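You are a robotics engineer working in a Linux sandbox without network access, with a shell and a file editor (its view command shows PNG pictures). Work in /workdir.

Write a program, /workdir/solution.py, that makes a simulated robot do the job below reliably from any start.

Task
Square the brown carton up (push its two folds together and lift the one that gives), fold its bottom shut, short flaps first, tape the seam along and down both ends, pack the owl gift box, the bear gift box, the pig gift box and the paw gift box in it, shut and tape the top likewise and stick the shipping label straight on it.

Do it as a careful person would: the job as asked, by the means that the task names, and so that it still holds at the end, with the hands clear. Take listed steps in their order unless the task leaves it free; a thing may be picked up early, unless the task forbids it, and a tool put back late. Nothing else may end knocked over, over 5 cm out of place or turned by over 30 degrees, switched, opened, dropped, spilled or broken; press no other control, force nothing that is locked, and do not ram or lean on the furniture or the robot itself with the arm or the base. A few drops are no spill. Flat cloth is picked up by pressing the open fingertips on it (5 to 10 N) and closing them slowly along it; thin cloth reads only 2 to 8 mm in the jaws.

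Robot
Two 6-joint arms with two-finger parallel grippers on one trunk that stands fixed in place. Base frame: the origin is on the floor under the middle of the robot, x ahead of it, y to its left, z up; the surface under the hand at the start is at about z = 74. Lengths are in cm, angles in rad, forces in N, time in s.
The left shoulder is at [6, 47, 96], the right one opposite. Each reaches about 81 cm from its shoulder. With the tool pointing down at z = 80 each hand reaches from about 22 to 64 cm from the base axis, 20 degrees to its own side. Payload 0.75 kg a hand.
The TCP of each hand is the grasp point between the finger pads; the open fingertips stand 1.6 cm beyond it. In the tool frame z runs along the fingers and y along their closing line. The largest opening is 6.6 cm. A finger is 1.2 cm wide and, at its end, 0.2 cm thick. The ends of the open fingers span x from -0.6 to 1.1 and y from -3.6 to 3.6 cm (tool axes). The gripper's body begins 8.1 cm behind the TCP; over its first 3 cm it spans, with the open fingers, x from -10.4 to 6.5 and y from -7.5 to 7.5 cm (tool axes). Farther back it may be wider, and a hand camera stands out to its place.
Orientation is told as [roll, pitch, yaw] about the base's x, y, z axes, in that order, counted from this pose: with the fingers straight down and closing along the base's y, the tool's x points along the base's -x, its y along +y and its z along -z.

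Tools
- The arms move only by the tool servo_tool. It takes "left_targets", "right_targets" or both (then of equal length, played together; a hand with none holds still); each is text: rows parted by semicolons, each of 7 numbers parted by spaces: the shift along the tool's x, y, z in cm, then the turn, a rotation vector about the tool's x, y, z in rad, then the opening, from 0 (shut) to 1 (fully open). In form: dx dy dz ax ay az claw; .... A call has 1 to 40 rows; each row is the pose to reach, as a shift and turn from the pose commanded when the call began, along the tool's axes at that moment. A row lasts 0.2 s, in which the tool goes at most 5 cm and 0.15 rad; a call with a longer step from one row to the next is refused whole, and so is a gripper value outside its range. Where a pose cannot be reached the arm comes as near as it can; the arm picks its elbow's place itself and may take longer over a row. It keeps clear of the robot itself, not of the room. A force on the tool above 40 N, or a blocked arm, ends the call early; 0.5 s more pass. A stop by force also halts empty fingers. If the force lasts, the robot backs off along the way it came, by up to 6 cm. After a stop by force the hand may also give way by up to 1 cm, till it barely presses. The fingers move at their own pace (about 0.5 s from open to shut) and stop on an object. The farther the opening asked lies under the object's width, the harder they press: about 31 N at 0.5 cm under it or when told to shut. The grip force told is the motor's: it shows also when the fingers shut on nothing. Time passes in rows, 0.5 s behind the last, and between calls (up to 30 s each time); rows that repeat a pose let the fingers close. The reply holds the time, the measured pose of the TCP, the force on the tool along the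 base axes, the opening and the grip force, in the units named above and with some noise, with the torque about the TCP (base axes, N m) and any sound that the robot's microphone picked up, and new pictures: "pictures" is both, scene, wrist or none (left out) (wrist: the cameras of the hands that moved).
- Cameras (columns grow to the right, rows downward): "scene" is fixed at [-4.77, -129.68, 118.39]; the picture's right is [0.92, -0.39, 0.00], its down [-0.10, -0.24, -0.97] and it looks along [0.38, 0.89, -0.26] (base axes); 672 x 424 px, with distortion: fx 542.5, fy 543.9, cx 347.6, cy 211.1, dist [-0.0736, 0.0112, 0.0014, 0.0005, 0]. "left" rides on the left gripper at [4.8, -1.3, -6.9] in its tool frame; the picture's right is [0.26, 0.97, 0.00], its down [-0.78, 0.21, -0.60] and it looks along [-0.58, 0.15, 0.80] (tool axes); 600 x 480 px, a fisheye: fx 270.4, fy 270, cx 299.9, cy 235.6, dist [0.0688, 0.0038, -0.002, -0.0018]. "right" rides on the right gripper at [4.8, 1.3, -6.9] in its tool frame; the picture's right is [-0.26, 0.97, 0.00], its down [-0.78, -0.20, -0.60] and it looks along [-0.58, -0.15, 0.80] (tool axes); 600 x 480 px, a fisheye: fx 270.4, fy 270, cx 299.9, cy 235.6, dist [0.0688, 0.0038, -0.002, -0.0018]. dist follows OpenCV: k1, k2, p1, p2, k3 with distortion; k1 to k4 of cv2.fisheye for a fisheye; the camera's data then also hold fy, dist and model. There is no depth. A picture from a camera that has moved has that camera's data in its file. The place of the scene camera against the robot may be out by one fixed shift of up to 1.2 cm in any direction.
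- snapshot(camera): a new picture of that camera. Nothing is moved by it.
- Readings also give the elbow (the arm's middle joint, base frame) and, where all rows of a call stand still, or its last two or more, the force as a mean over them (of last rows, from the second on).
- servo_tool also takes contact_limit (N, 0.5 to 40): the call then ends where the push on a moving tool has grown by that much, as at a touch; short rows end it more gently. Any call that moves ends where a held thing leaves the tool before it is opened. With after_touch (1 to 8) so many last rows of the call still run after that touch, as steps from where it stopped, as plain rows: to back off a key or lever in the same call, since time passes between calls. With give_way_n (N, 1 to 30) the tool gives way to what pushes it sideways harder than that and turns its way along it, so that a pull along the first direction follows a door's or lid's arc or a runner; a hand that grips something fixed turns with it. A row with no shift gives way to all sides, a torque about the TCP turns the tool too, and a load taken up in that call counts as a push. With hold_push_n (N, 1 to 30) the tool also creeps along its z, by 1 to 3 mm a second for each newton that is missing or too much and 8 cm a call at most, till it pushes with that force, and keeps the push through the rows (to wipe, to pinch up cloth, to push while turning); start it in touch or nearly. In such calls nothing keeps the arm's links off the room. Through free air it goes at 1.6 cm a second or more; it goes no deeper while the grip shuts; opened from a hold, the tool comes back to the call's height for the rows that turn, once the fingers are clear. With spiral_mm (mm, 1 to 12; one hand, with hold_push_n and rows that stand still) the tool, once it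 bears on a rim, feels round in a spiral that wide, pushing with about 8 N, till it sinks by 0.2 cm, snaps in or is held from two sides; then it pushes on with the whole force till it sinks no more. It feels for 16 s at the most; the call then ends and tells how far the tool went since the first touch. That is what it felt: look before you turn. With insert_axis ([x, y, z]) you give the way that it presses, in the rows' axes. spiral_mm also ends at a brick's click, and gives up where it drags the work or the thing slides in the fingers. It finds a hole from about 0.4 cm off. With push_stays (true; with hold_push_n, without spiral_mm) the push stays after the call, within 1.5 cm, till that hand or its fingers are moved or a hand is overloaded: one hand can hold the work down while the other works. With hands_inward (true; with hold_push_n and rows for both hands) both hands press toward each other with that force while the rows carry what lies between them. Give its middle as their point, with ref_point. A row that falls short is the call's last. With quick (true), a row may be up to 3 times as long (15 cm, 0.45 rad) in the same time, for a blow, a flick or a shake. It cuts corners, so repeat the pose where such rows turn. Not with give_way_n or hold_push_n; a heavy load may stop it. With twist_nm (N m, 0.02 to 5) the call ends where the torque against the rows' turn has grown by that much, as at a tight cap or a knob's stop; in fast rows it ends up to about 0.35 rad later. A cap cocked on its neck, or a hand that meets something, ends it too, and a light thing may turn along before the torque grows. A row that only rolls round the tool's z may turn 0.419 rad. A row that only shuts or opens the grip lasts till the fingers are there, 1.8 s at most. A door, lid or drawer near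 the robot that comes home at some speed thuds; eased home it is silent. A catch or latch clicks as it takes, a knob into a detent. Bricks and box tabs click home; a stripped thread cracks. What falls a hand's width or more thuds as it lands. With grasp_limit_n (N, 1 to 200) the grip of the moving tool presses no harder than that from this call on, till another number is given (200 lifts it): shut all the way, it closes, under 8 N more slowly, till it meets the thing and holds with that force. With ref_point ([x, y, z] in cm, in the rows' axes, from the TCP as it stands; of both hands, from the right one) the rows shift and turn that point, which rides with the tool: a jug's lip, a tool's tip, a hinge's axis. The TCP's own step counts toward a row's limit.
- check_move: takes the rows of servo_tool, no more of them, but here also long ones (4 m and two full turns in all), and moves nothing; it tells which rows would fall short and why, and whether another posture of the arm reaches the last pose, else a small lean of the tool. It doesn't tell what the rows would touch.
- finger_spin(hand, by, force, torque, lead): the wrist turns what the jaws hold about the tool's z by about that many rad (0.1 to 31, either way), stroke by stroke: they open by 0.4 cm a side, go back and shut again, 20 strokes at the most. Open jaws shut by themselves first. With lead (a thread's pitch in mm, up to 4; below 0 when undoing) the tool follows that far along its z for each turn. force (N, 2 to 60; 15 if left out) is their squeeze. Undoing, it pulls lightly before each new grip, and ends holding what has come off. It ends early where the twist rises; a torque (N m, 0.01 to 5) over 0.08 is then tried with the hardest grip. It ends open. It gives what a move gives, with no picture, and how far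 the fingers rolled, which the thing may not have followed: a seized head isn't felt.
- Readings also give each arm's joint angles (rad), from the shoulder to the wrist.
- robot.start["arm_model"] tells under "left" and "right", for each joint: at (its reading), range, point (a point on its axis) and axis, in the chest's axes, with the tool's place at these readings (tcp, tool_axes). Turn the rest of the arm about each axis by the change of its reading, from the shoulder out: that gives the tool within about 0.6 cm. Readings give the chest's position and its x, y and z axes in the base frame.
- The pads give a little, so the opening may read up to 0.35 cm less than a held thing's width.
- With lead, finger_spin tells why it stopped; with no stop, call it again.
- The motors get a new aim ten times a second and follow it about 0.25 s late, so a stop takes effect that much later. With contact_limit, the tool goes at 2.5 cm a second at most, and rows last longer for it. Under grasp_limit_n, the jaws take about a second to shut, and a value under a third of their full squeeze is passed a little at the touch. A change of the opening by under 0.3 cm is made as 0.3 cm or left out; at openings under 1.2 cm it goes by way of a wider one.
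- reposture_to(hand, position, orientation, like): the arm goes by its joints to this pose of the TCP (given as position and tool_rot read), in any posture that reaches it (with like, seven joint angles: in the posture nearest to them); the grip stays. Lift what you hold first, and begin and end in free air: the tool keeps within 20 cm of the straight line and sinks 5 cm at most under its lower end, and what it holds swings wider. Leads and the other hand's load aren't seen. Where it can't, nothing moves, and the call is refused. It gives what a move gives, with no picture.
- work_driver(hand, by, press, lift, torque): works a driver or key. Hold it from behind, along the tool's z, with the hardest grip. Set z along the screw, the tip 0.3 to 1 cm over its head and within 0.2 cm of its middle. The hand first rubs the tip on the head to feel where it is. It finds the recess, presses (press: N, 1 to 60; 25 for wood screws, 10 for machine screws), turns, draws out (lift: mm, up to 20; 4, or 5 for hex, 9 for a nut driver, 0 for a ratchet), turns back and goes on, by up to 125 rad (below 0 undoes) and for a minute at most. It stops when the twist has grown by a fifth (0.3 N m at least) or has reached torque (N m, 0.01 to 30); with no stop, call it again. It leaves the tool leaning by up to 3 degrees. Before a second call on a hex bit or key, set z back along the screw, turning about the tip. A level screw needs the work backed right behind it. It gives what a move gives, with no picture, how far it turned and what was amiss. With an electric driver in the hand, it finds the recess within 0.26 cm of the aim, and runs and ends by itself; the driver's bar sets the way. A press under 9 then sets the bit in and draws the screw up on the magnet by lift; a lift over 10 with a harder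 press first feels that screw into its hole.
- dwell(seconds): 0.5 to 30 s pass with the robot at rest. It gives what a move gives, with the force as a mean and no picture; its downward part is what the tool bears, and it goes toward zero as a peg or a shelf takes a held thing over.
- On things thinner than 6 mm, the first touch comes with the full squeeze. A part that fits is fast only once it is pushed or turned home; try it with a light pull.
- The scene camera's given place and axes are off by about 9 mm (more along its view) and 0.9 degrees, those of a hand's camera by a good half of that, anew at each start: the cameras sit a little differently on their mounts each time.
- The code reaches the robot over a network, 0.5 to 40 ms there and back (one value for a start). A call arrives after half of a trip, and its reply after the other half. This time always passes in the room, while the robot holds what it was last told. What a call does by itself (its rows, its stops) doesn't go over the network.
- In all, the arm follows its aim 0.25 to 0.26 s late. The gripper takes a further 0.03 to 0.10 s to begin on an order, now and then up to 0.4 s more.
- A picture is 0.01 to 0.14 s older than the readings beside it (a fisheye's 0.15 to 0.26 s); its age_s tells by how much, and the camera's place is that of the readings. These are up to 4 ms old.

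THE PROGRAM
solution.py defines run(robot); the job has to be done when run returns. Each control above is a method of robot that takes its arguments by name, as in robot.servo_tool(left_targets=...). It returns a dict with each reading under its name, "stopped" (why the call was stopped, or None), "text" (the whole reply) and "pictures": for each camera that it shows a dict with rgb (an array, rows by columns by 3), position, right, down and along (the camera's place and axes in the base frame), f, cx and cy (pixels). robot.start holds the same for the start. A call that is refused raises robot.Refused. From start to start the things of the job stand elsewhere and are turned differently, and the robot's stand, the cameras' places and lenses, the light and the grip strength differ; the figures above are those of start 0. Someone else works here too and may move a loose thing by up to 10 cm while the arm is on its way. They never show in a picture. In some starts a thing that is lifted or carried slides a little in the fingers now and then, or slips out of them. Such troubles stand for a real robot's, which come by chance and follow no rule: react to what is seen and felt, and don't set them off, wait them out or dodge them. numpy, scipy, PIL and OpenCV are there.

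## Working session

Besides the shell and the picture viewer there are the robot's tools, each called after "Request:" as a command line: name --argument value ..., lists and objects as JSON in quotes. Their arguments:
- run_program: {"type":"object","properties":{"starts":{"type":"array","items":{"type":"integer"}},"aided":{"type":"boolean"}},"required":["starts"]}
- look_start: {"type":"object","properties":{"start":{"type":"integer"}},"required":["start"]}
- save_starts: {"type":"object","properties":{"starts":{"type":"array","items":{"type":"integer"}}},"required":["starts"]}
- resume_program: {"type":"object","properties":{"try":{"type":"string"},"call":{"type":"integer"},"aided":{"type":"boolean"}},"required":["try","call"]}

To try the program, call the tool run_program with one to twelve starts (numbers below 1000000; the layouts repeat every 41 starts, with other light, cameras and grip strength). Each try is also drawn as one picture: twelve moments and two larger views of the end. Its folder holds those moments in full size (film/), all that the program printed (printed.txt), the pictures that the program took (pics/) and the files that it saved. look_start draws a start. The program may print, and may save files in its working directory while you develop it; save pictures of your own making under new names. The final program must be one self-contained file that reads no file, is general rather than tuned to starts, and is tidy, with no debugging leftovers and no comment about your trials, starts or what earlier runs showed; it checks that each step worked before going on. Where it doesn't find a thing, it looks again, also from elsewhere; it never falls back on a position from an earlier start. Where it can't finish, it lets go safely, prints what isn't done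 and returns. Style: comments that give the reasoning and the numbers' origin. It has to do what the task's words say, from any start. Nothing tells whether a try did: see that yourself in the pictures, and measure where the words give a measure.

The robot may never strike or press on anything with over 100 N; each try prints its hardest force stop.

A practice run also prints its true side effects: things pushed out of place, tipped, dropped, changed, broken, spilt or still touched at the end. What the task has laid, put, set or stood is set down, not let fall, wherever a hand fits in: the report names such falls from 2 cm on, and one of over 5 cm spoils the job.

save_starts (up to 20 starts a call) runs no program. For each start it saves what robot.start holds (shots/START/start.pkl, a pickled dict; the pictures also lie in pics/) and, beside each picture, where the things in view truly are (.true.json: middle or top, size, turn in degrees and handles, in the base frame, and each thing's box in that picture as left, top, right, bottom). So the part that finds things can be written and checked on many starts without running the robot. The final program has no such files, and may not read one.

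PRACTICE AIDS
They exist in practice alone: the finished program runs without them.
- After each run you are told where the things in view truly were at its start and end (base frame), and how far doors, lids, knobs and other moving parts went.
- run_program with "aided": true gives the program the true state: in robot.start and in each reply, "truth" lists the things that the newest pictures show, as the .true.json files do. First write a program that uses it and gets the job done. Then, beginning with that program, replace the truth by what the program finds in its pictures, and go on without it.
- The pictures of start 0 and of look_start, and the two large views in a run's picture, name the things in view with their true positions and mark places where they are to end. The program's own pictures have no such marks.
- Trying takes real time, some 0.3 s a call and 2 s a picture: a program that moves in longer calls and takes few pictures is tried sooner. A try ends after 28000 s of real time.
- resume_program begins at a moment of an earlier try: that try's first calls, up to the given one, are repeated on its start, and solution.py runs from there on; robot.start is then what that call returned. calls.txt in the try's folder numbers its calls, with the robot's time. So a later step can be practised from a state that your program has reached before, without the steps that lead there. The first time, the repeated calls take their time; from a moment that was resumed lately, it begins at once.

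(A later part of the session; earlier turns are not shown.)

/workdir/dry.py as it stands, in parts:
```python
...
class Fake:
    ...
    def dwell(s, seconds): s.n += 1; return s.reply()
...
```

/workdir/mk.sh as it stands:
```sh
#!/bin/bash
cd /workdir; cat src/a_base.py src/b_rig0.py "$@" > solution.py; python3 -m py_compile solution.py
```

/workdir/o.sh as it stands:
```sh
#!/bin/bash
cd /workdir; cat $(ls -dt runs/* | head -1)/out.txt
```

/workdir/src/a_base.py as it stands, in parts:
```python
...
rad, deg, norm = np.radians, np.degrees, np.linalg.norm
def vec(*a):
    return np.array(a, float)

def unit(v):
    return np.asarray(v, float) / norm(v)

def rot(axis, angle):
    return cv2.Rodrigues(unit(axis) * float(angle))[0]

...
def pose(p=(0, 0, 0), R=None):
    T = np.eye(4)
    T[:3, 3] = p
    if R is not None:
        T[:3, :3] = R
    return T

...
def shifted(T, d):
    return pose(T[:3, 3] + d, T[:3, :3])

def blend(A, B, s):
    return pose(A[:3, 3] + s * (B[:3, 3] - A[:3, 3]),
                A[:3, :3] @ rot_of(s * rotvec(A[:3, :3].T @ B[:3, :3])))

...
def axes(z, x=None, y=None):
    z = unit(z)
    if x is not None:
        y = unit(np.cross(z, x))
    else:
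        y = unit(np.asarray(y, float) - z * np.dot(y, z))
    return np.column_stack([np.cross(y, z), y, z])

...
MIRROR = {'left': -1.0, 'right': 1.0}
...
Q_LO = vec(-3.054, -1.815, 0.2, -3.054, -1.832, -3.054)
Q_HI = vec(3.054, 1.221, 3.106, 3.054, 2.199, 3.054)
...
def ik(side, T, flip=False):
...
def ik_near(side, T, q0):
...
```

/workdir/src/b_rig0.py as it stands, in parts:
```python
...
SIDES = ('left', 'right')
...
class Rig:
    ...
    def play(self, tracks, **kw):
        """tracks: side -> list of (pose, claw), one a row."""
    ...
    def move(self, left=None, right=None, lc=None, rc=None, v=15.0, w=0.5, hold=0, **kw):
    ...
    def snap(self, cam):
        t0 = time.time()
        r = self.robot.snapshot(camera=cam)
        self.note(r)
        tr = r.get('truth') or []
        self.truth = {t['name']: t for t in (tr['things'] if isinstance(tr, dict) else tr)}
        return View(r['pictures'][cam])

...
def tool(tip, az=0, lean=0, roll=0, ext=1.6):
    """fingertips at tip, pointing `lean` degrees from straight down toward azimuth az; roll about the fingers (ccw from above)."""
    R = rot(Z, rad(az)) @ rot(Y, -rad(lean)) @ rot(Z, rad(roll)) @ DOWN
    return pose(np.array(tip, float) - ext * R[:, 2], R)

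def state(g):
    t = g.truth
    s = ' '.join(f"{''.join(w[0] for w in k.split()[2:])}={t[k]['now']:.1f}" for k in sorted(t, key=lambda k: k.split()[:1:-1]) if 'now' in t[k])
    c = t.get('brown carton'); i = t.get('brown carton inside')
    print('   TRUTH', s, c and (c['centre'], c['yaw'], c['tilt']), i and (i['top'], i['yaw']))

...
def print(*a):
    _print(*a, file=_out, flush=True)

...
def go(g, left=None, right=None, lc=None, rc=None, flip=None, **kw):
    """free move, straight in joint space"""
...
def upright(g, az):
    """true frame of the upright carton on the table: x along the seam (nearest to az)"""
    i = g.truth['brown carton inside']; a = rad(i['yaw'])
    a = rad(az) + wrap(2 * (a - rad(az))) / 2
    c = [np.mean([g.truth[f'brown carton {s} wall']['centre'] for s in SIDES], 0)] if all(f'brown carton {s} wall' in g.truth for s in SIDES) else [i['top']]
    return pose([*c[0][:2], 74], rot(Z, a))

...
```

View /workdir/tmp/a.png

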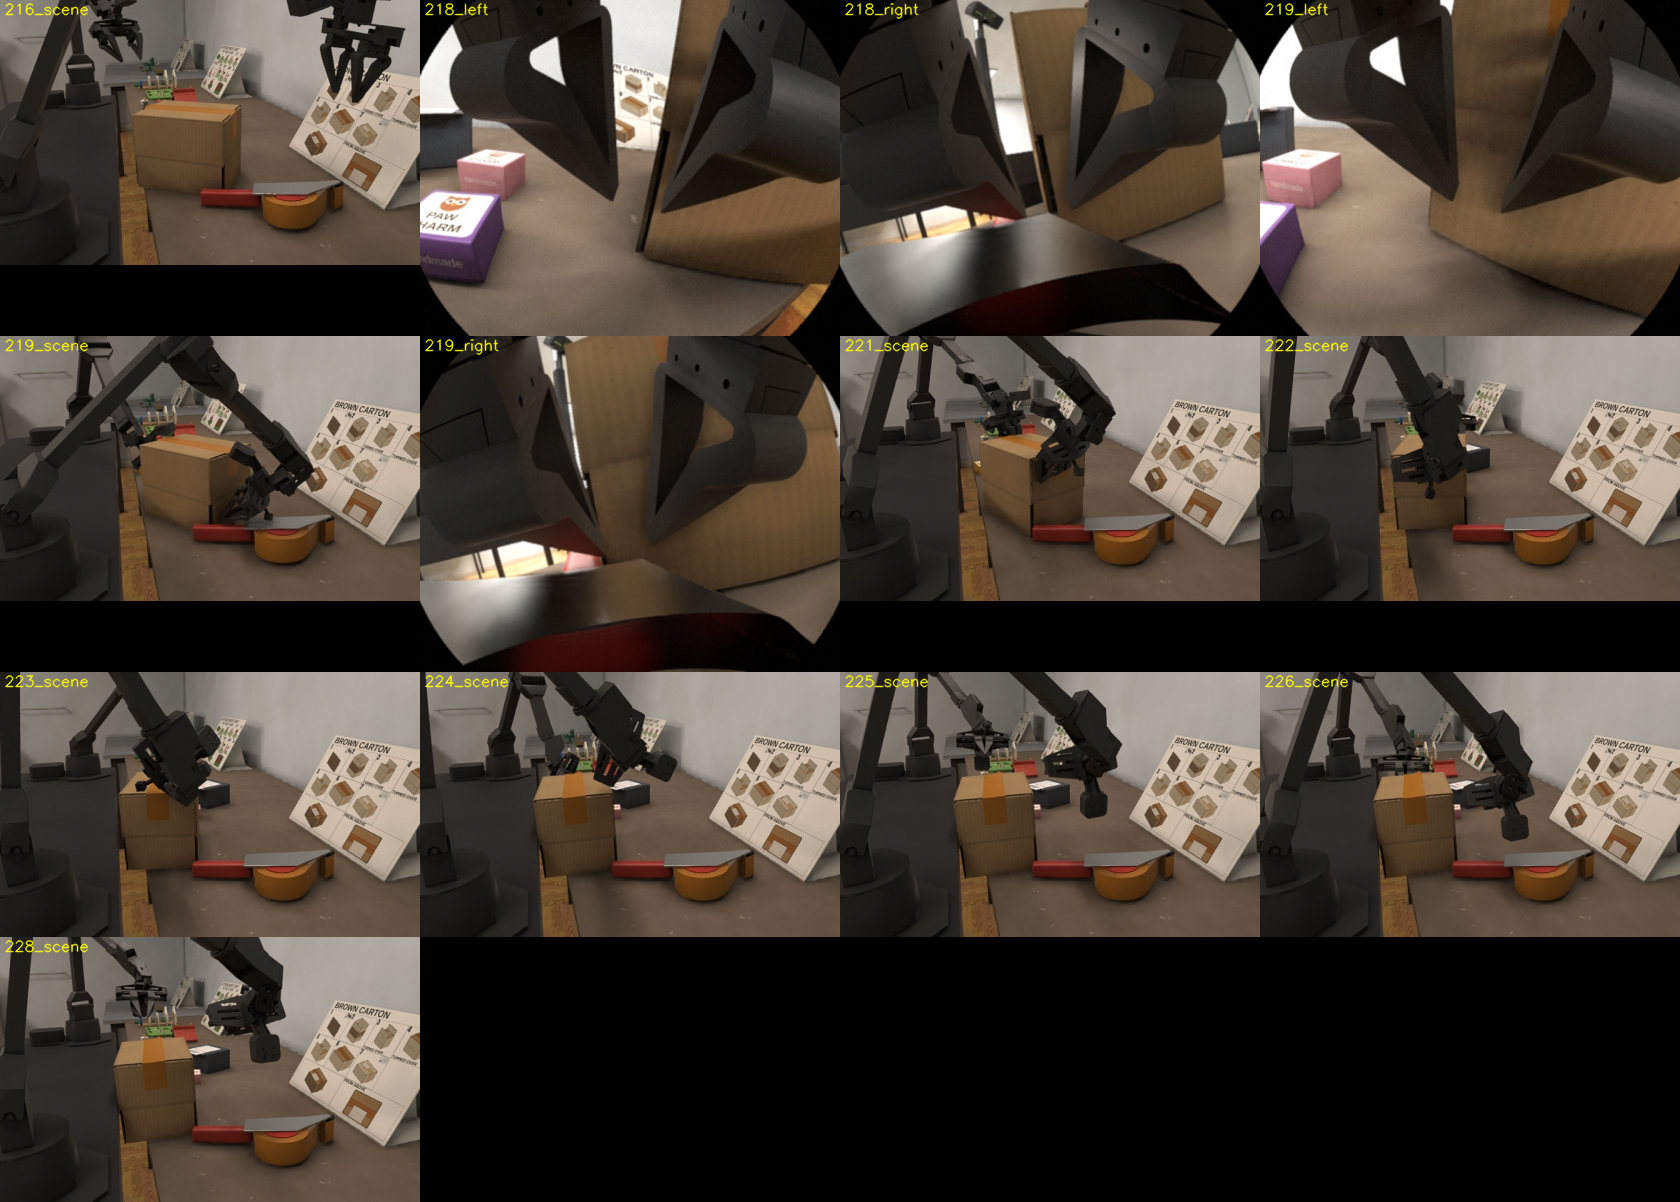

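```bash
cd /workdir && cat > exp/e43.py <<'E'
def main(g):
    g.snap('scene'); K = upright(g, 145)
    K2 = pose([35, -7, 74], rot(Z, rad(95)))
    def cage(s, K, out=0, f=0):
        m = -MIRROR[s]; n = m * unit([1, -1, 0])
        T = K @ tool(vec(m * 11.3, -m * 8.3, 14.5) + (out - 2.6 + .4) * n, 135 if m > 0 else -45, 35)
        return (T, .8, np.r_[-f * K[:3, :3] @ n, 0, 0, 0]) if f else T
    go(g, **{s: shifted(cage(s, K, 4), 8 * Z) for s in SIDES}, lc=.8, rc=.8, flip={s: False for s in SIDES})
    g.move(**{s: [cage(s, K, 3), cage(s, K, .5)] for s in SIDES}, v=6)
    g.play({s: [cage(s, K, 0, f) for f in (1, 2, 3)] + [cage(s, blend(K, K2, u), 0, 3) for u in np.linspace(0, 1, 25)] for s in SIDES}, pictures='scene'); state(g)
    g.move(**{s: [cage(s, K2, 3), shifted(cage(s, K2, 4), 6 * Z)] for s in SIDES}, v=6)
    A = K2 @ pose([0, 0, 9.15]); B = pose([35, -7, 74 + 9.15], rot(Z, rad(90)))
    def hand(s, C, p, turn, out=0):
        m = -MIRROR[s]
        R = rot(Y, -m * rad(p)) @ axes(-m * X, x=-Z * turn)
        return C @ pose([m * (11 + out - .9), 8.15, -5.2], R) @ pose([-.25, 0, -1.1])
    def path(d):
        P = [(shifted(A, z * Z), 42) for z in np.linspace(0, 9, 7)]
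        M = shifted(B, 11 * Z)
        P += [(blend(shifted(A, 9 * Z), M, f), 42 - 27 * f) for f in np.linspace(0, 1, 10)[1:]]
        P += [(M @ pose(R=rot(X, d * ph)), 15 * np.cos(ph)) for ph in np.linspace(0, np.pi, 40)[1:]]
        return P + [(shifted(P[-1][0], -z * Z), -15 - min(20, 3 * z)) for z in np.linspace(0, 11.2, 11)[1:]]
    best = []
    for d in (1, -1):
        pick = {}
        for s in SIDES:
            o = []
            for turn in (1, -1):
                q = ik(s, hand(s, *path(d)[0], turn)); Q = []
                for C, p in path(d):
                    q = ik_near(s, hand(s, C, p, turn), q); Q.append(q)
                Q = np.array(Q); o.append((min((Q - Q_LO).min(), (Q_HI - Q).min(), Q[:, 4].min()), turn))
                print(d, s, turn, Q.min(0).round(1), Q.max(0).round(1))
            pick[s] = max(o)
        best.append((min(v[0] for v in pick.values()), d, pick))
    _, d, pick = max(best, key=lambda b: b[0]); print(d, pick)
    H = lambda s, C, p, out=0: hand(s, C, p, pick[s][1], out)
    go(g, **{s: shifted(H(s, A, 42, 4), 17 * Z) for s in SIDES}, lc=.45, rc=.45, flip={s: False for s in SIDES})
    g.move(**{s: [H(s, A, 42, 3.5)] for s in SIDES}, v=8)
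    row = lambda s, C, p, c, f, out=0: (H(s, C, p, out), c, np.r_[MIRROR[s] * f * C[:3, 0], 0, 0, 0])
    g.play({s: [row(s, A, 42, .45, max(0, 4 - 2.5 * o), o) for o in np.linspace(3.2, 0, 9)] for s in SIDES}, pictures='both'); state(g)
    g.play({s: [row(s, A, 42, c, 4) for c in (.3, .15, 0, 0, 0, 0)] for s in SIDES}, pictures='wrist'); state(g)
    P = path(d)
    for i in range(0, len(P), 14):
        g.play({s: [row(s, C, p, 0, 2) for C, p in P[i:i + 14]] for s in SIDES}, pictures='scene'); state(g)
    g.move(lc=.25, rc=.25, hold=3)
    g.move(**{s: [H(s, *P[-1], 4), shifted(H(s, *P[-1], 4), 10 * Z)] for s in SIDES}, v=8, pictures='scene'); state(g)
E
./mk.sh exp/e43.py; python3 dry.py 43 999; grep -v '^#\|TRUTH' tmp/out.txt
```

```text
#2 rows=34 {'right q5': (0.04, 0)} ('l', [0.95, 0.15, 1.78, 0.39, 0.67, -0.66]) ('r', [0.23, 0.12, 1.81, 0.65, 1.25, -1.76])
#7 rows=11 {'left stand': (-0.9, 10)} ('l', [0.94, 0.52, 2.24, 2.29, 0.53, 0.39]) ('r', [0.41, 0.43, 2.45, 1.65, 0.78, 0.34])
#8 rows=9 {'left stand': (-0.93, 8)} ('l', [1.01, 0.57, 2.11, 2.25, 0.47, 0.49]) ('r', [0.55, 0.44, 2.4, 1.74, 0.76, 0.4])
#9 rows=6 {'left stand': (-0.93, 0)} ('l', [1.01, 0.57, 2.11, 2.25, 0.47, 0.49]) ('r', [0.55, 0.44, 2.4, 1.74, 0.76, 0.4])
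#10 rows=14 {'left stand': (-0.79, 0)} ('l', [0.87, 0.4, 2.25, 2.23, 0.84, 0.43]) ('r', [0.44, 0.24, 2.54, 1.83, 1.09, 0.38])
dry end 16 calls 466 s
restored /workdir/runs/043_start16/cmds.pkl 13
1 left 1 [ 0.6  0.2  1.6  1.2  0.4 -2.8] [1.  0.6 2.2 2.3 1.1 1.4]
1 left -1 [0.6 0.2 1.6 1.2 0.4 0.4] [1.  0.6 2.2 2.3 1.1 4.6]
1 right 1 [ 0.2  0.   1.9  1.2  0.7 -2.8] [0.5 0.4 2.6 1.9 1.4 1.1]
1 right -1 [ 0.3 -0.   1.9  1.2  0.7  0.3] [0.5 0.4 2.6 1.9 1.4 4.3]
-1 left 1 [ 0.5  0.3  1.6  1.2  0.4 -5.2] [ 1.   0.8  2.2  2.4  1.3 -2. ]
-1 left -1 [ 0.5  0.3  1.5  1.2  0.4 -2.1] [1.  0.8 2.2 2.4 1.3 1.1]
-1 right 1 [ 0.2  0.1  1.8  1.2  0.7 -5.3] [ 0.5  0.7  2.6  2.1  1.5 -2.2]
-1 right -1 [ 0.2  0.1  1.8  1.2  0.7 -2.2] [0.5 0.7 2.6 2.1 1.5 0.9]
-1 {'left': (np.float64(0.35622921039541033), -1), 'right': (np.float64(0.47587927009265885), -1)}
```

```bash
cd /workdir && sed -i 's/\[35, -7, 74/[37.5, -7, 74/g' exp/e43.py && ./mk.sh exp/e43.py; python3 dry.py 43 999
```

```text
#2 rows=34 {'right q5': (0.04, 0)} ('l', [0.95, 0.15, 1.78, 0.39, 0.67, -0.66]) ('r', [0.23, 0.12, 1.81, 0.65, 1.25, -1.76])
dry end 16 calls 466 s
```

Request:
resume_program --try "048_start16" --call 161 --aided true

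```text
start 16: the program crashed; ended at 433 s after 13 calls; force stops 0; side effects: none; picture: runs/053_start16/film.png
truly, at the start (base frame, cm): brown carton middle [40.6, -7.4, 74.2], turned -103.0 degrees; owl gift box middle [35.8, 28.1, 76.1], turned -113.0 degrees; brown carton inside top [36.3, -6.4, 82.3], turned -103.0 degrees; bear gift box middle [26.8, 28.5, 75.6], turned -78.0 degrees; pig gift box middle [41.0, 12.7, 75.7], turned -110.0 degrees; paw gift box middle [31.7, 13.2, 75.4], turned -90.0 degrees; shipping label middle [48.9, 24.8, 81.5], turned -59.0 degrees; label feeder middle [51.1, 26.2, 77.7], turned -59.0 degrees; brown carton left bottom flap middle [32.8, -2.5, 74.8], turned to 0.0 degrees (shut 90.0, open 0.0); brown carton front bottom flap middle [31.7, -5.4, 74.2], turned to 0.0 degrees (shut 90.0, open 0.0); brown carton back bottom flap middle [28.1, -20.9, 75.1], turned to 0.0 degrees (shut 90.0, open 0.0); brown carton left wall middle [41.3, -4.5, 74.8], turned to 2.0 degrees (shut 90.0, open 0.0); brown carton right bottom flap middle [27.8, -23.9, 74.5], turned to -0.0 degrees (shut 90.0, open 0.0); brown carton back wall middle [37.0, -23.0, 75.1], turned to 178.0 degrees (shut 90.0, open 0.0); brown carton right wall middle [36.3, -26.0, 74.5], turned to 2.0 degrees (shut 90.0, open 0.0); brown carton left top flap middle [49.8, -6.5, 74.8], turned to 0.0 degrees (shut 90.0, open 0.0)
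truly, at the end (base frame, cm): brown carton middle [27.1, -9.0, 74.2], turned -95.0 degrees; pig gift box middle [43.3, 12.9, 75.7], turned -114.0 degrees; brown carton left top flap middle [36.9, 1.4, 82.4], turned to 1.1 degrees (shut 90.0, open 0.0); brown carton right top flap middle [34.8, -20.7, 82.4], turned to 1.4 degrees (shut 90.0, open 0.0); brown carton back top flap middle [36.2, -9.6, 90.5], turned to 1.2 degrees (shut 90.0, open 0.0); brown carton front top flap middle [36.2, -9.8, 74.3], turned to 1.1 degrees (shut 90.0, open 0.0); brown carton right wall middle [26.1, -20.0, 82.4], turned to 90.8 degrees (shut 90.0, open 0.0); brown carton back wall middle [27.1, -8.8, 90.5], turned to 89.2 degrees (shut 90.0, open 0.0); red tape gun middle [50.9, -31.8, 76.7], turned -57.0 degrees; brown carton back bottom flap middle [22.1, -8.3, 86.5], turned to 90.2 degrees (shut 90.0, open 0.0); brown carton front bottom flap middle [22.1, -8.5, 78.2], turned to 90.2 degrees (shut 90.0, open 0.0); label feeder middle [50.3, 26.7, 77.7], turned -65.0 degrees; carton leaflet middle [80.8, -19.0, 87.3], turned -89.0 degrees
truly, parts that move: brown carton left bottom flap turns from 90 (shut) to 0 (open) degrees: 0 at the start, 0 to 90 on the way, 90 at the end; brown carton front bottom flap turns from 90 (shut) to 0 (open) degrees: 0 at the start, 0 to 90.2 on the way, 90.2 at the end; brown carton back bottom flap turns from 90 (shut) to 0 (open) degrees: 0 at the start, 0 to 90.3 on the way, 90.2 at the end; brown carton left wall turns from 90 (shut) to 0 (open) degrees: 2 at the start, 2 to 90.8 on the way, 90.8 at the end; brown carton right bottom flap turns from 90 (shut) to 0 (open) degrees: -0 at the start, -0 to 90 on the way, 90 at the end; brown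 carton back wall turns from 90 (shut) to 0 (open) degrees: 178 at the start, 89.2 to 178 on the way, 89.2 at the end; brown carton right wall turns from 90 (shut) to 0 (open) degrees: 2 at the start, 2 to 90.8 on the way, 90.8 at the end; brown carton left top flap turns from 90 (shut) to 0 (open) degrees: 0 at the start, -0.1 to 13.8 on the way, 1.1 at the end
Traceback (most recent call last):
  File "solution.py", line 320, in run
    main(rig)
    ~~~~^^^^^
  File "solution.py", line 503, in main
    g.play({s: [row(s, C, p, 0, 2) for C, p in P[i:i + 14]] for s in SIDES}, pictures='scene'); state(g)
    ~~~~~~^^^^^^^^^^^^^^^^^^^^^^^^^^^^^^^^^^^^^^^^^^^^^^^^^^^^^^^^^^^^^^^^^^^^^^^^^^^^^^^^^^^^
  File "solution.py", line 267, in play
    r = self.robot.servo_tool(**args)
Refused: row 1 steps farther than a row can; nothing moved
```

```bash
cd /workdir && ./o.sh | grep -v '^-\?1 ' | sed 's/bbf.*btf/btf/; s/bw=.*rw=[0-9.]*//' | cut -c1-170; python3 dev.py all 5 340 '1:'
```

```text
restored /workdir/runs/043_start16/cmds.pkl 6
#2 t=398 l p=30.6 4.6 98.2 e=0.3 0.2 0.4 er=1 F=-2 2 -0 w=5.26
#2 t=398 r p=40.9 -27.3 97.8 e=0.1 0.1 -0.1 er=1 F=3 0 0 w=5.28
#3 t=400 l p=31.0 1.1 90.1 e=-0.1 0.2 0.3 er=1 F=-2 2 0 w=5.26
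#3 t=400 r p=40.2 -23.9 89.8 e=0.0 0.0 0.0 er=1 F=-3 -2 1 w=5.28
#4 t=406 l p=43.6 3.9 90.0 e=-0.3 -0.1 0.2 er=1 F=-3 7 0 w=5.3
#4 t=406 r p=31.6 -18.1 90.0 e=0.5 -0.1 0.1 er=2 F=-0 -1 0 w=5.32
   TRUTH bbf=90.3 fbf=90.2 lbf=90.0 rbf=90.0 ltf=-0.1 rtf=0.0  ([29.4, -8.1, 87.4], -83.0, 91) ([37.6, -7.0, 91.7], -83.0)
#5 t=409 l p=46.7 7.3 95.8 e=0.1 0.3 0.0 er=1 F=-5 4 -1 w=5.26
#5 t=409 r p=28.6 -21.3 95.7 e=0.1 -0.2 -0.2 er=1 F=-0 1 -2 w=5.28
#6 t=417 l p=28.2 7.3 96.0 e=0.1 0.0 0.5 er=1 F=1 -2 0 w=2.96
#6 t=417 r p=30.8 -22.8 95.4 e=0.1 -0.1 -0.1 er=1 F=-2 -1 -1 w=2.98
#7 t=420 l p=28.1 6.9 79.1 e=0.0 0.1 0.6 er=1 F=-2 1 1 w=2.96
#7 t=420 r p=31.1 -22.4 78.5 e=0.5 -0.2 -0.0 er=1 F=-2 -0 2 w=2.98
#8 t=422 l p=28.3 3.3 79.2 e=-0.1 -0.0 0.6 er=1 F=-1 5 0 w=2.96
#8 t=422 r p=30.6 -18.7 78.5 e=0.3 0.1 -0.0 er=1 F=-1 -4 2 w=2.96
   TRUTH btf=1.1 ftf=0.4 ltf=13.8 rtf=13.5  ([33.9, -7.2, 91.5], -83.0, 108) None
#9 t=424 l p=28.4 3.2 79.2 e=-0.1 -0.2 0.7 er=1 F=-0 4 1 w=0.23
#9 t=424 r p=30.6 -18.6 78.4 e=0.2 0.1 -0.1 er=1 F=-1 -6 -0 w=0.05
   TRUTH btf=1.1 ftf=1.9 ltf=12.8 rtf=11.3  ([29.5, -7.8, 92.3], -83.0, 93) None
#10 t=428 l p=28.4 3.5 89.4 e=-0.7 -0.5 0.8 er=1 F=1 -5 1 w=0.22
#10 t=428 r p=29.1 -17.9 88.6 e=-0.4 0.4 -0.1 er=2 F=-1 5 0 w=0.04
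   TRUTH btf=1.1 ftf=2.2 ltf=11.8 rtf=10.3  ([30.3, -7.3, 102.7], -87.0, 101) None
#11 t=431 l p=36.6 3.7 85.0 e=-0.6 -0.5 0.5 er=1 F=-2 -1 1 w=0.2
#11 t=431 r p=36.9 -17.5 84.5 e=-0.3 0.7 0.0 er=2 F=-1 2 1 w=0.0
   TRUTH btf=1.1 ftf=2.0 ltf=8.6 rtf=8.0  ([26.1, -7.3, 94.7], -89.0, 46) ([29.0, -7.3, 103.6], -89.0)
#12 t=433 l p=42.0 4.0 86.1 e=0.0 0.0 0.0 er=0 F=-2 1 1 w=0.0
#12 t=433 r p=42.3 -17.8 85.6 e=0.0 0.0 0.0 er=0 F=-2 -0 1 w=0.0
   STOPPED stopped in row 7 (left hand): the held thing left the tool; the commanded pose is now the measured one
   TRUTH btf=1.2 ftf=1.1 ltf=1.1 rtf=1.4  ([27.1, -9.0, 74.2], -95.0, 0) ([22.7, -8.6, 82.4], -95.0)
```

View /workdir/tmp/a.png

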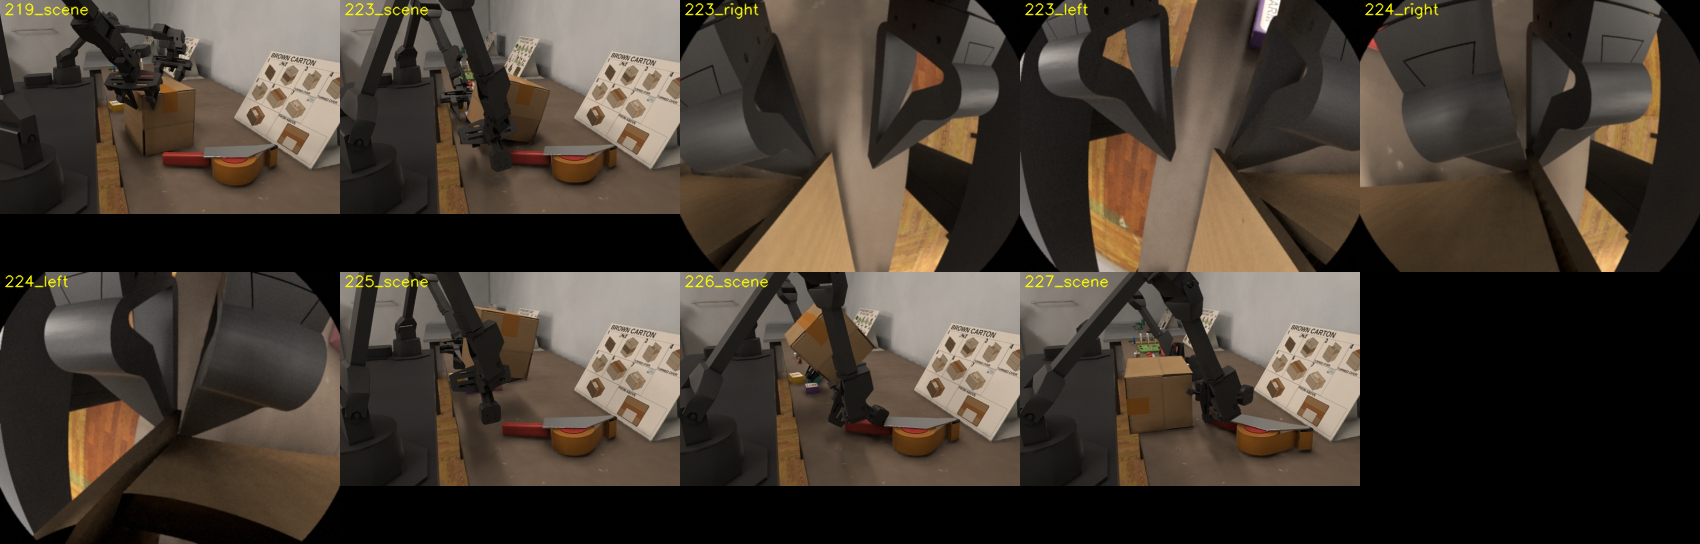

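```bash
cd /workdir
cat > exp/e44.py <<'E'
def main(g):
    g.snap('scene'); K = upright(g, 145)
    L = lambda z: K @ tool([0, 0, z], 160, 35)
    def H(C, out=0, p=38):
        return C @ pose([-(11 + out - 1.9), 8.15, -5.0], rot(Y, rad(p)) @ axes(X, x=-Z)) @ pose([-.25, 0, -1.1])
    A = K @ pose([0, 0, 9.15])
    go(g, left=L(24), right=shifted(H(A, 4.5), 14 * Z), lc=1, rc=.45, flip={s: False for s in SIDES})
    g.move(left=L(18.5), right=H(A, 4), v=8)
    g.play({'left': [(L(18.3), 1, vec(0, 0, -f, 0, 0, 0)) for f in (5, 10, 15, 20)]})
    row = lambda C, c, f, out=0: (H(C, out), c, np.r_[f * C[:3, 0], 0, 0, 0])
    g.play({'right': [row(A, .45, max(0, 5 - 2.2 * o), o) for o in np.linspace(3.6, 0, 9)]}, pictures='both'); state(g)
    g.play({'right': [row(A, c, f) for c, f in zip((.3, .15, 0, 0, 0, 0, 0), (5, 5, 5, 5, 5, 2, 0))]}, pictures='both'); state(g)
    g.move(left=[L(26), shifted(L(28), [0, 15, 0])])
    B = pose([40, -9, 74 + 8.4], rot(Z, rad(90)) @ rot(X, rad(90)))
    g.move(right=H(shifted(A, 8 * Z)), v=6, pictures='scene'); state(g)
    dwell(g, 5); g.snap('scene'); state(g)
    g.move(right=[H(blend(shifted(A, 8 * Z), shifted(B, 9 * Z), f)) for f in (.1, .2, .3, .4, .5)], pictures='scene'); state(g)
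    g.move(right=[H(blend(shifted(A, 8 * Z), shifted(B, 9 * Z), f)) for f in (.6, .7, .8, .9, 1)], pictures='scene'); state(g)
    g.move(right=H(B), v=6, pictures='scene'); state(g)
    g.move(rc=.15, hold=3); g.move(right=H(B, 4), v=5, pictures='scene'); state(g)
E
./mk.sh exp/e44.py; python3 dry.py 43 999
```

```text
#2 rows=37 {'right q5': (0.02, 0)} ('l', [1.13, 0.69, 0.91, -0.13, 0.96, 0.24]) ('r', [0.24, 0.67, 1.27, 0.65, 1.86, -2.33])
dry end 7 calls 429 sTraceback (most recent call last):
  File "/workdir/dry.py", line 68, in <module>
    try: run(f)
         ~~~^^^
  File "<string>", line 320, in run
  File "<string>", line 471, in main
  File "<string>", line 306, in move
  File "<string>", line 267, in play
  File "/workdir/dry.py", line 37, in servo_tool
    d = gap(T, s.T[a]); assert d[0] <= 5 and d[1] <= .15 or kw.get('quick'), (s.n, i, d)
                               ^^^^^^^^^^^^^^^^^^^^^^^^^^^^^^^^^^^^^^^^^^^^
AssertionError: (7, 0, (np.float64(10.162216566773214), np.float64(0.17553911245075848)))
```

Request:
resume_program --try "048_start16" --call 161 --aided true

```text
start 16: the program crashed; ended at 403 s after 7 calls; force stops 1, the hardest at 47 N; side effects: pk carton front bottom is still touched; picture: runs/054_start16/film.png
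truly, at the start (base frame, cm): brown carton middle [40.6, -7.4, 74.2], turned -103.0 degrees; owl gift box middle [35.8, 28.1, 76.1], turned -113.0 degrees; brown carton inside top [36.3, -6.4, 82.3], turned -103.0 degrees; bear gift box middle [26.8, 28.5, 75.6], turned -78.0 degrees; pig gift box middle [41.0, 12.7, 75.7], turned -110.0 degrees; paw gift box middle [31.7, 13.2, 75.4], turned -90.0 degrees; shipping label middle [48.9, 24.8, 81.5], turned -59.0 degrees; label feeder middle [51.1, 26.2, 77.7], turned -59.0 degrees; brown carton left bottom flap middle [32.8, -2.5, 74.8], turned to 0.0 degrees (shut 90.0, open 0.0); brown carton front bottom flap middle [31.7, -5.4, 74.2], turned to 0.0 degrees (shut 90.0, open 0.0); brown carton back bottom flap middle [28.1, -20.9, 75.1], turned to 0.0 degrees (shut 90.0, open 0.0); brown carton left wall middle [41.3, -4.5, 74.8], turned to 2.0 degrees (shut 90.0, open 0.0); brown carton right bottom flap middle [27.8, -23.9, 74.5], turned to -0.0 degrees (shut 90.0, open 0.0); brown carton back wall middle [37.0, -23.0, 75.1], turned to 178.0 degrees (shut 90.0, open 0.0); brown carton right wall middle [36.3, -26.0, 74.5], turned to 2.0 degrees (shut 90.0, open 0.0); brown carton left top flap middle [49.8, -6.5, 74.8], turned to 0.0 degrees (shut 90.0, open 0.0)
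truly, at the end (base frame, cm): brown carton middle [30.9, -17.8, 87.1], turned -36.0 degrees; brown carton inside top [35.7, -11.1, 91.6], turned -36.0 degrees; pig gift box middle [41.6, 13.6, 75.7], turned -102.0 degrees; paw gift box middle [31.7, 13.2, 75.4], turned -90.0 degrees; shipping label middle [48.0, 25.6, 81.5], turned -65.0 degrees; brown carton back bottom flap middle [37.9, -7.6, 92.2], turned to 90.3 degrees (shut 90.0, open 0.0); brown carton front bottom flap middle [33.3, -14.5, 92.2], turned to 90.3 degrees (shut 90.0, open 0.0); brown carton left bottom flap middle [29.9, -6.8, 91.8], turned to 90.0 degrees (shut 90.0, open 0.0); brown carton right bottom flap middle [41.3, -15.3, 91.8], turned to 90.0 degrees (shut 90.0, open 0.0); brown carton right top flap middle [44.6, -17.5, 78.4], turned to 1.4 degrees (shut 90.0, open 0.0); brown carton back wall middle [40.3, -4.3, 87.1], turned to 89.2 degrees (shut 90.0, open 0.0); brown carton right wall middle [44.7, -17.6, 87.1], turned to 90.8 degrees (shut 90.0, open 0.0); brown carton front top flap middle [30.8, -17.9, 78.0], turned to -2.1 degrees (shut 90.0, open 0.0); brown carton left wall middle [26.5, -4.5, 87.1], turned to 90.8 degrees (shut 90.0, open 0.0); red tape gun middle [47.9, -33.3, 76.7], turned -26.0 degrees; brown carton back top flap middle [40.2, -4.5, 78.0], turned to 2.4 degrees (shut 90.0, open 0.0)
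truly, parts that move: brown carton left bottom flap turns from 90 (shut) to 0 (open) degrees: 0 at the start, 0 to 90 on the way, 90 at the end; brown carton front bottom flap turns from 90 (shut) to 0 (open) degrees: 0 at the start, 0 to 90.3 on the way, 90.3 at the end; brown carton back bottom flap turns from 90 (shut) to 0 (open) degrees: 0 at the start, 0 to 90.3 on the way, 90.3 at the end; brown carton left wall turns from 90 (shut) to 0 (open) degrees: 2 at the start, 2 to 90.8 on the way, 90.8 at the end; brown carton right bottom flap turns from 90 (shut) to 0 (open) degrees: -0 at the start, -0 to 90 on the way, 90 at the end; brown carton back wall turns from 90 (shut) to 0 (open) degrees: 178 at the start, 89.2 to 178 on the way, 89.2 at the end; brown carton right wall turns from 90 (shut) to 0 (open) degrees: 2 at the start, 2 to 90.8 on the way, 90.8 at the end; brown carton left top flap turns from 90 (shut) to 0 (open) degrees: 0 at the start, -0.1 to 0 on the way, -0.1 at the end
Traceback (most recent call last):
  File "solution.py", line 320, in run
    main(rig)
    ~~~~^^^^^
  File "solution.py", line 471, in main
    g.move(left=[L(26), shifted(L(28), [0, 15, 0])])
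    ~~~~~~^^^^^^^^^^^^^^^^^^^^^^^^^^^^^^^^^^^^^^^^^^
  File "solution.py", line 306, in move
    return self.play(tracks, **kw)
           ~~~~~~~~~^^^^^^^^^^^^^^
  File "solution.py", line 267, in play
    r = self.robot.servo_tool(**args)
Refused: row 1 steps farther than a row can; nothing moved
```

```bash
cd /workdir && ./o.sh | sed 's/[bflr]bf=[0-9.]* //g; s/[blr]w=[0-9.]* //g' | cut -c1-170; python3 dev.py all 5 340 '1:'
```

```text
restored /workdir/runs/043_start16/cmds.pkl 6
#2 t=396 l p=35.4 -10.6 99.4 e=0.4 0.1 0.1 er=1 F=-2 4 -1 w=6.57
#2 t=396 r p=42.9 -26.3 92.9 e=0.0 -0.1 -0.2 er=1 F=-0 -0 1 w=2.98
#3 t=399 l p=35.5 -10.8 94.7 e=0.4 -0.1 0.9 er=1 F=-2 0 11 w=6.57
#3 t=399 r p=42.7 -25.8 79.5 e=0.2 0.2 0.4 er=1 F=-4 -1 8 w=2.96
#4 t=400 l p=35.9 -10.1 94.6 e=0.9 0.6 1.0 er=2 F=4 -4 35 w=6.57
#5 t=403 r p=41.1 -25.6 79.4 e=1.9 -1.9 0.4 er=3 F=18 -10 3 w=2.96
   TRUTH btf=5.6 ftf=-4.1 rtf=2.4 ([31.2, -17.7, 87.1], -35.0, 90) ([35.9, -11.1, 91.6], -35.0)
#6 t=403 r p=40.6 -25.2 79.4 e=0.0 0.0 0.0 er=0 F=-0 -0 -1 w=1.01
   STOPPED stopped in row 2 (left hand): the force on the tool passed its limit at 47 N (the readings are from after the stop); the commanded pose is now the measured one
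   TRUTH btf=2.5 ftf=-2.1 rtf=1.4 ([30.9, -17.7, 87.1], -36.0, 90) ([35.7, -11.1, 91.6], -36.0)
```

View /workdir/tmp/a.png

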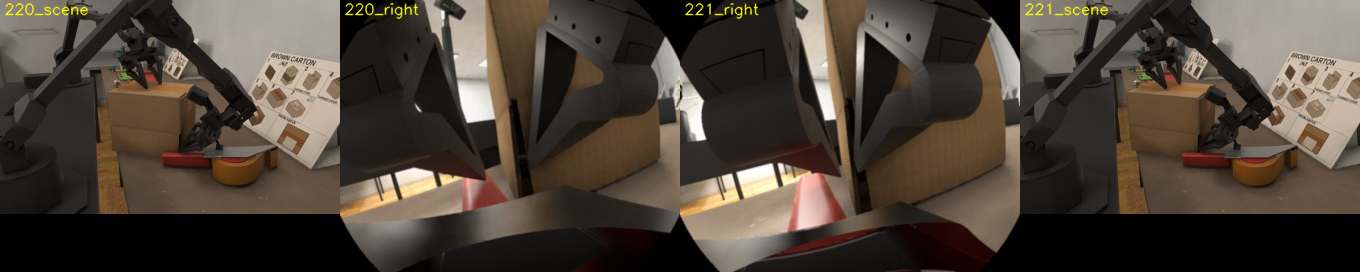

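```bash
cd /workdir && cat > exp/e45.py <<'E'
def main(g):
    g.snap('scene'); K = upright(g, 145)
    K2 = pose([37.5, -3, 74], rot(Z, rad(95)))
    def cage(s, K, out=0, f=0):
        m = -MIRROR[s]; n = m * unit([1, -1, 0])
        T = K @ tool(vec(m * 11.3, -m * 8.3, 14.5) + (out - 2.6 + .4) * n, 135 if m > 0 else -45, 35)
        return (T, .8, np.r_[-f * K[:3, :3] @ n, 0, 0, 0]) if f else T
    go(g, **{s: shifted(cage(s, K, 4), 8 * Z) for s in SIDES}, lc=.8, rc=.8, flip={s: False for s in SIDES})
    g.move(**{s: [cage(s, K, 3), cage(s, K, .5)] for s in SIDES}, v=6)
    g.play({s: [cage(s, K, 0, f) for f in (1, 2, 3)] + [cage(s, blend(K, K2, u), 0, 3) for u in np.linspace(0, 1, 25)] for s in SIDES})
    g.move(**{s: [cage(s, K2, 3), shifted(cage(s, K2, 4), 9 * Z)] for s in SIDES}, v=6)
    K = K2
    L = lambda z: K @ tool([1, 6, z], 200, 20)
    def H(C, out=0, p=25):
        return C @ pose([-(11 + out - 1.9), 8.15, -4.6], rot(Y, rad(p)) @ axes(X, x=-Z)) @ pose([-.25, 0, -1.1])
    A = K @ pose([0, 0, 9.15])
    go(g, left=L(24), right=shifted(H(A, 4.5), 14 * Z), lc=0, rc=.45, flip={s: False for s in SIDES})
    g.move(left=L(18.2), right=H(A, 4), v=8)
    z = 18.2 + g.now['left'][2, 3] - g.cmd['left'][2, 3]
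    g.play({'left': [(L(z), 0, vec(0, 0, -f, 0, 0, 0)) for f in (10, 13, 16)]})
    row = lambda C, c, f, out=0: (H(C, out), c, np.r_[f * C[:3, 0], 0, 0, 0])
    g.play({'right': [row(A, .45, max(0, 5 - 2.2 * o), o) for o in np.linspace(3.6, 0, 9)]}, pictures='both'); state(g)
    g.play({'right': [row(A, c, f) for c, f in zip((.3, .15, 0, 0, 0, 0, 0), (5, 5, 5, 5, 5, 2, 0))]}, pictures='both'); state(g)
    g.move(left=[L(26), shifted(L(32), [0, 20, 0])])
    B = pose([42, -5, 74 + 8.4], rot(Z, rad(90)) @ rot(X, rad(90)))
    g.move(right=H(shifted(A, 8 * Z)), v=6, pictures='scene'); state(g)
    dwell(g, 5); g.snap('scene'); state(g)
    g.move(right=[H(blend(shifted(A, 8 * Z), shifted(B, 9 * Z), f)) for f in (.1, .2, .3, .4, .5)], pictures='scene'); state(g)
    g.move(right=[H(blend(shifted(A, 8 * Z), shifted(B, 9 * Z), f)) for f in (.6, .7, .8, .9, 1)], pictures='scene'); state(g)
    g.move(right=H(B), v=6, pictures='scene'); state(g)
    g.move(rc=.15, hold=3); g.move(right=H(B, 4), v=5, pictures='scene'); state(g)
E
./mk.sh exp/e45.py; python3 dry.py 43 999 2>&1 | head -5
```

```text
#2 rows=34 {'right q5': (0.04, 0)} ('l', [0.95, 0.15, 1.78, 0.39, 0.67, -0.66]) ('r', [0.23, 0.12, 1.81, 0.65, 1.25, -1.76])
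dry end 11 calls 444 s
Traceback (most recent call last):
  File "/workdir/dry.py", line 68, in <module>
    try: run(f)
```

Request:
resume_program --try "048_start16" --call 161 --aided true

```text
start 16: the program crashed; ended at 422 s after 11 calls; force stops 0; side effects: pk carton right top is still touched; pk carton front bottom is still touched; pk carton front top is still touched; picture: runs/055_start16/film.png
truly, at the start (base frame, cm): brown carton middle [40.6, -7.4, 74.2], turned -103.0 degrees; owl gift box middle [35.8, 28.1, 76.1], turned -113.0 degrees; brown carton inside top [36.3, -6.4, 82.3], turned -103.0 degrees; bear gift box middle [26.8, 28.5, 75.6], turned -78.0 degrees; pig gift box middle [41.0, 12.7, 75.7], turned -110.0 degrees; paw gift box middle [31.7, 13.2, 75.4], turned -90.0 degrees; shipping label middle [48.9, 24.8, 81.5], turned -59.0 degrees; label feeder middle [51.1, 26.2, 77.7], turned -59.0 degrees; brown carton left bottom flap middle [32.8, -2.5, 74.8], turned to 0.0 degrees (shut 90.0, open 0.0); brown carton front bottom flap middle [31.7, -5.4, 74.2], turned to 0.0 degrees (shut 90.0, open 0.0); brown carton back bottom flap middle [28.1, -20.9, 75.1], turned to 0.0 degrees (shut 90.0, open 0.0); brown carton left wall middle [41.3, -4.5, 74.8], turned to 2.0 degrees (shut 90.0, open 0.0); brown carton right bottom flap middle [27.8, -23.9, 74.5], turned to -0.0 degrees (shut 90.0, open 0.0); brown carton back wall middle [37.0, -23.0, 75.1], turned to 178.0 degrees (shut 90.0, open 0.0); brown carton right wall middle [36.3, -26.0, 74.5], turned to 2.0 degrees (shut 90.0, open 0.0); brown carton left top flap middle [49.8, -6.5, 74.8], turned to 0.0 degrees (shut 90.0, open 0.0)
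truly, at the end (base frame, cm): brown carton middle [28.9, -3.7, 87.1], turned -83.0 degrees; brown carton inside top [37.0, -2.7, 91.6], turned -83.0 degrees; bear gift box middle [26.8, 28.5, 75.6], turned -78.0 degrees; pig gift box middle [41.6, 13.6, 75.7], turned -102.0 degrees; paw gift box middle [31.7, 13.2, 75.4], turned -90.0 degrees; shipping label middle [48.0, 25.6, 81.5], turned -65.0 degrees; brown carton front bottom flap middle [32.9, -3.2, 92.2], turned to 90.2 degrees (shut 90.0, open 0.0); brown carton left bottom flap middle [36.2, 4.5, 91.8], turned to 90.0 degrees (shut 90.0, open 0.0); brown carton right top flap middle [38.0, -11.0, 79.4], turned to 41.7 degrees (shut 90.0, open 0.0); brown carton front top flap middle [29.0, -3.7, 78.0], turned to 1.1 degrees (shut 90.0, open 0.0); brown carton back bottom flap middle [41.1, -1.9, 92.2], turned to 90.3 degrees (shut 90.0, open 0.0); brown carton right bottom flap middle [37.8, -9.6, 91.8], turned to 90.0 degrees (shut 90.0, open 0.0); brown carton right wall middle [38.4, -13.6, 87.1], turned to 90.8 degrees (shut 90.0, open 0.0); brown carton left wall middle [35.6, 8.6, 87.1], turned to 90.8 degrees (shut 90.0, open 0.0); brown carton back wall middle [45.1, -1.4, 87.1], turned to 89.2 degrees (shut 90.0, open 0.0); brown carton left top flap middle [35.6, 8.6, 78.4], turned to -0.1 degrees (shut 90.0, open 0.0)
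truly, parts that move: brown carton left bottom flap turns from 90 (shut) to 0 (open) degrees: 0 at the start, 0 to 90 on the way, 90 at the end; brown carton front bottom flap turns from 90 (shut) to 0 (open) degrees: 0 at the start, 0 to 90.2 on the way, 90.2 at the end; brown carton back bottom flap turns from 90 (shut) to 0 (open) degrees: 0 at the start, 0 to 90.3 on the way, 90.3 at the end; brown carton left wall turns from 90 (shut) to 0 (open) degrees: 2 at the start, 2 to 90.8 on the way, 90.8 at the end; brown carton right bottom flap turns from 90 (shut) to 0 (open) degrees: -0 at the start, -0 to 90 on the way, 90 at the end; brown carton back wall turns from 90 (shut) to 0 (open) degrees: 178 at the start, 89.2 to 178 on the way, 89.2 at the end; brown carton right wall turns from 90 (shut) to 0 (open) degrees: 2 at the start, 2 to 90.8 on the way, 90.8 at the end; brown carton left top flap turns from 90 (shut) to 0 (open) degrees: 0 at the start, -0.1 to 0 on the way, -0.1 at the end
Traceback (most recent call last):
  File "solution.py", line 320, in run
    main(rig)
    ~~~~^^^^^
  File "solution.py", line 482, in main
    g.move(left=[L(26), shifted(L(32), [0, 20, 0])])
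    ~~~~~~^^^^^^^^^^^^^^^^^^^^^^^^^^^^^^^^^^^^^^^^^^
  File "solution.py", line 306, in move
    return self.play(tracks, **kw)
           ~~~~~~~~~^^^^^^^^^^^^^^
  File "solution.py", line 267, in play
    r = self.robot.servo_tool(**args)
Refused: row 1 steps farther than a row can; nothing moved
```

```bash
cd /workdir && ./o.sh | tail -n +12 | sed 's/[bflr]bf=[0-9.]* //g; s/[blr]w=[0-9.]* //g' | cut -c1-170; python3 dev.py all 5 340 '1:'
```

```text
#7 t=416 l p=31.5 -2.0 94.6 e=0.3 0.0 0.9 er=0 F=-2 3 12 w=0.0
#7 t=416 r p=31.0 -17.8 79.2 e=0.4 -0.1 -0.1 er=1 F=-1 -0 2 w=2.98
#8 t=417 l p=31.0 -1.5 94.5 e=-0.2 0.5 -0.0 er=2 F=2 -4 13 w=0.0
#9 t=419 r p=30.5 -13.7 78.9 e=0.2 -0.1 -0.3 er=1 F=-1 -5 -2 w=2.98
   TRUTH ftf=1.2 ltf=-0.1 rtf=41.6 ([29.0, -3.7, 87.1], -82.0, 90) ([37.1, -2.6, 91.6], -82.0)
#10 t=421 r p=30.5 -13.6 79.0 e=0.3 0.1 -0.3 er=1 F=-2 1 1 w=0.25
   TRUTH ftf=1.1 ltf=-0.1 rtf=41.7 ([28.9, -3.7, 87.1], -83.0, 90) ([37.0, -2.7, 91.6], -83.0)
```

View /workdir/tmp/a.png

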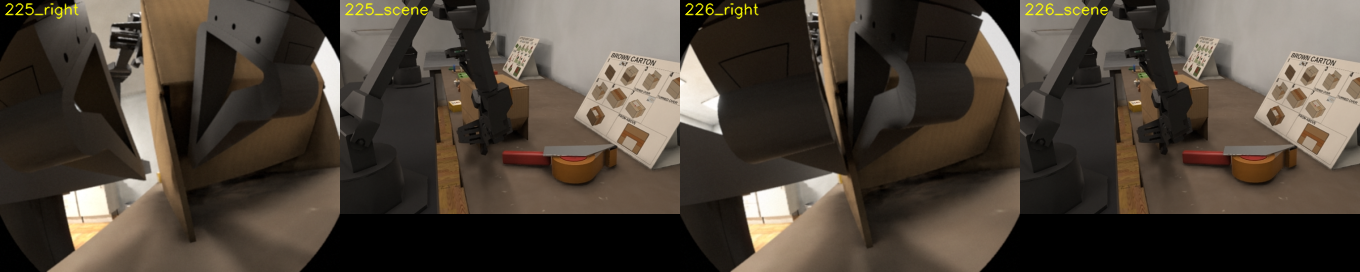

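```bash
cd /workdir && python3 - <<'E'
s=open('exp/e45.py').read().split('\n')
i=[k for k,l in enumerate(s) if l.startswith('    K = K2')][0]
j=[k for k,l in enumerate(s) if 'go(g, left=L(24)' in l][0]
k=[k for k,l in enumerate(s) if 'g.move(left=[L(26)' in l][0]
open('exp/e46.py','w').write('\n'.join(s[:1]+s[2:3]+s[i:j]+["    g.play({'left': [(g.cmd['left'], 0, vec(0, 0, -f, 0, 0, 0)) for f in (10, 5, 0)]})"]+s[k:]))
E
./mk.sh exp/e46.py
```

```text
(no output)
```

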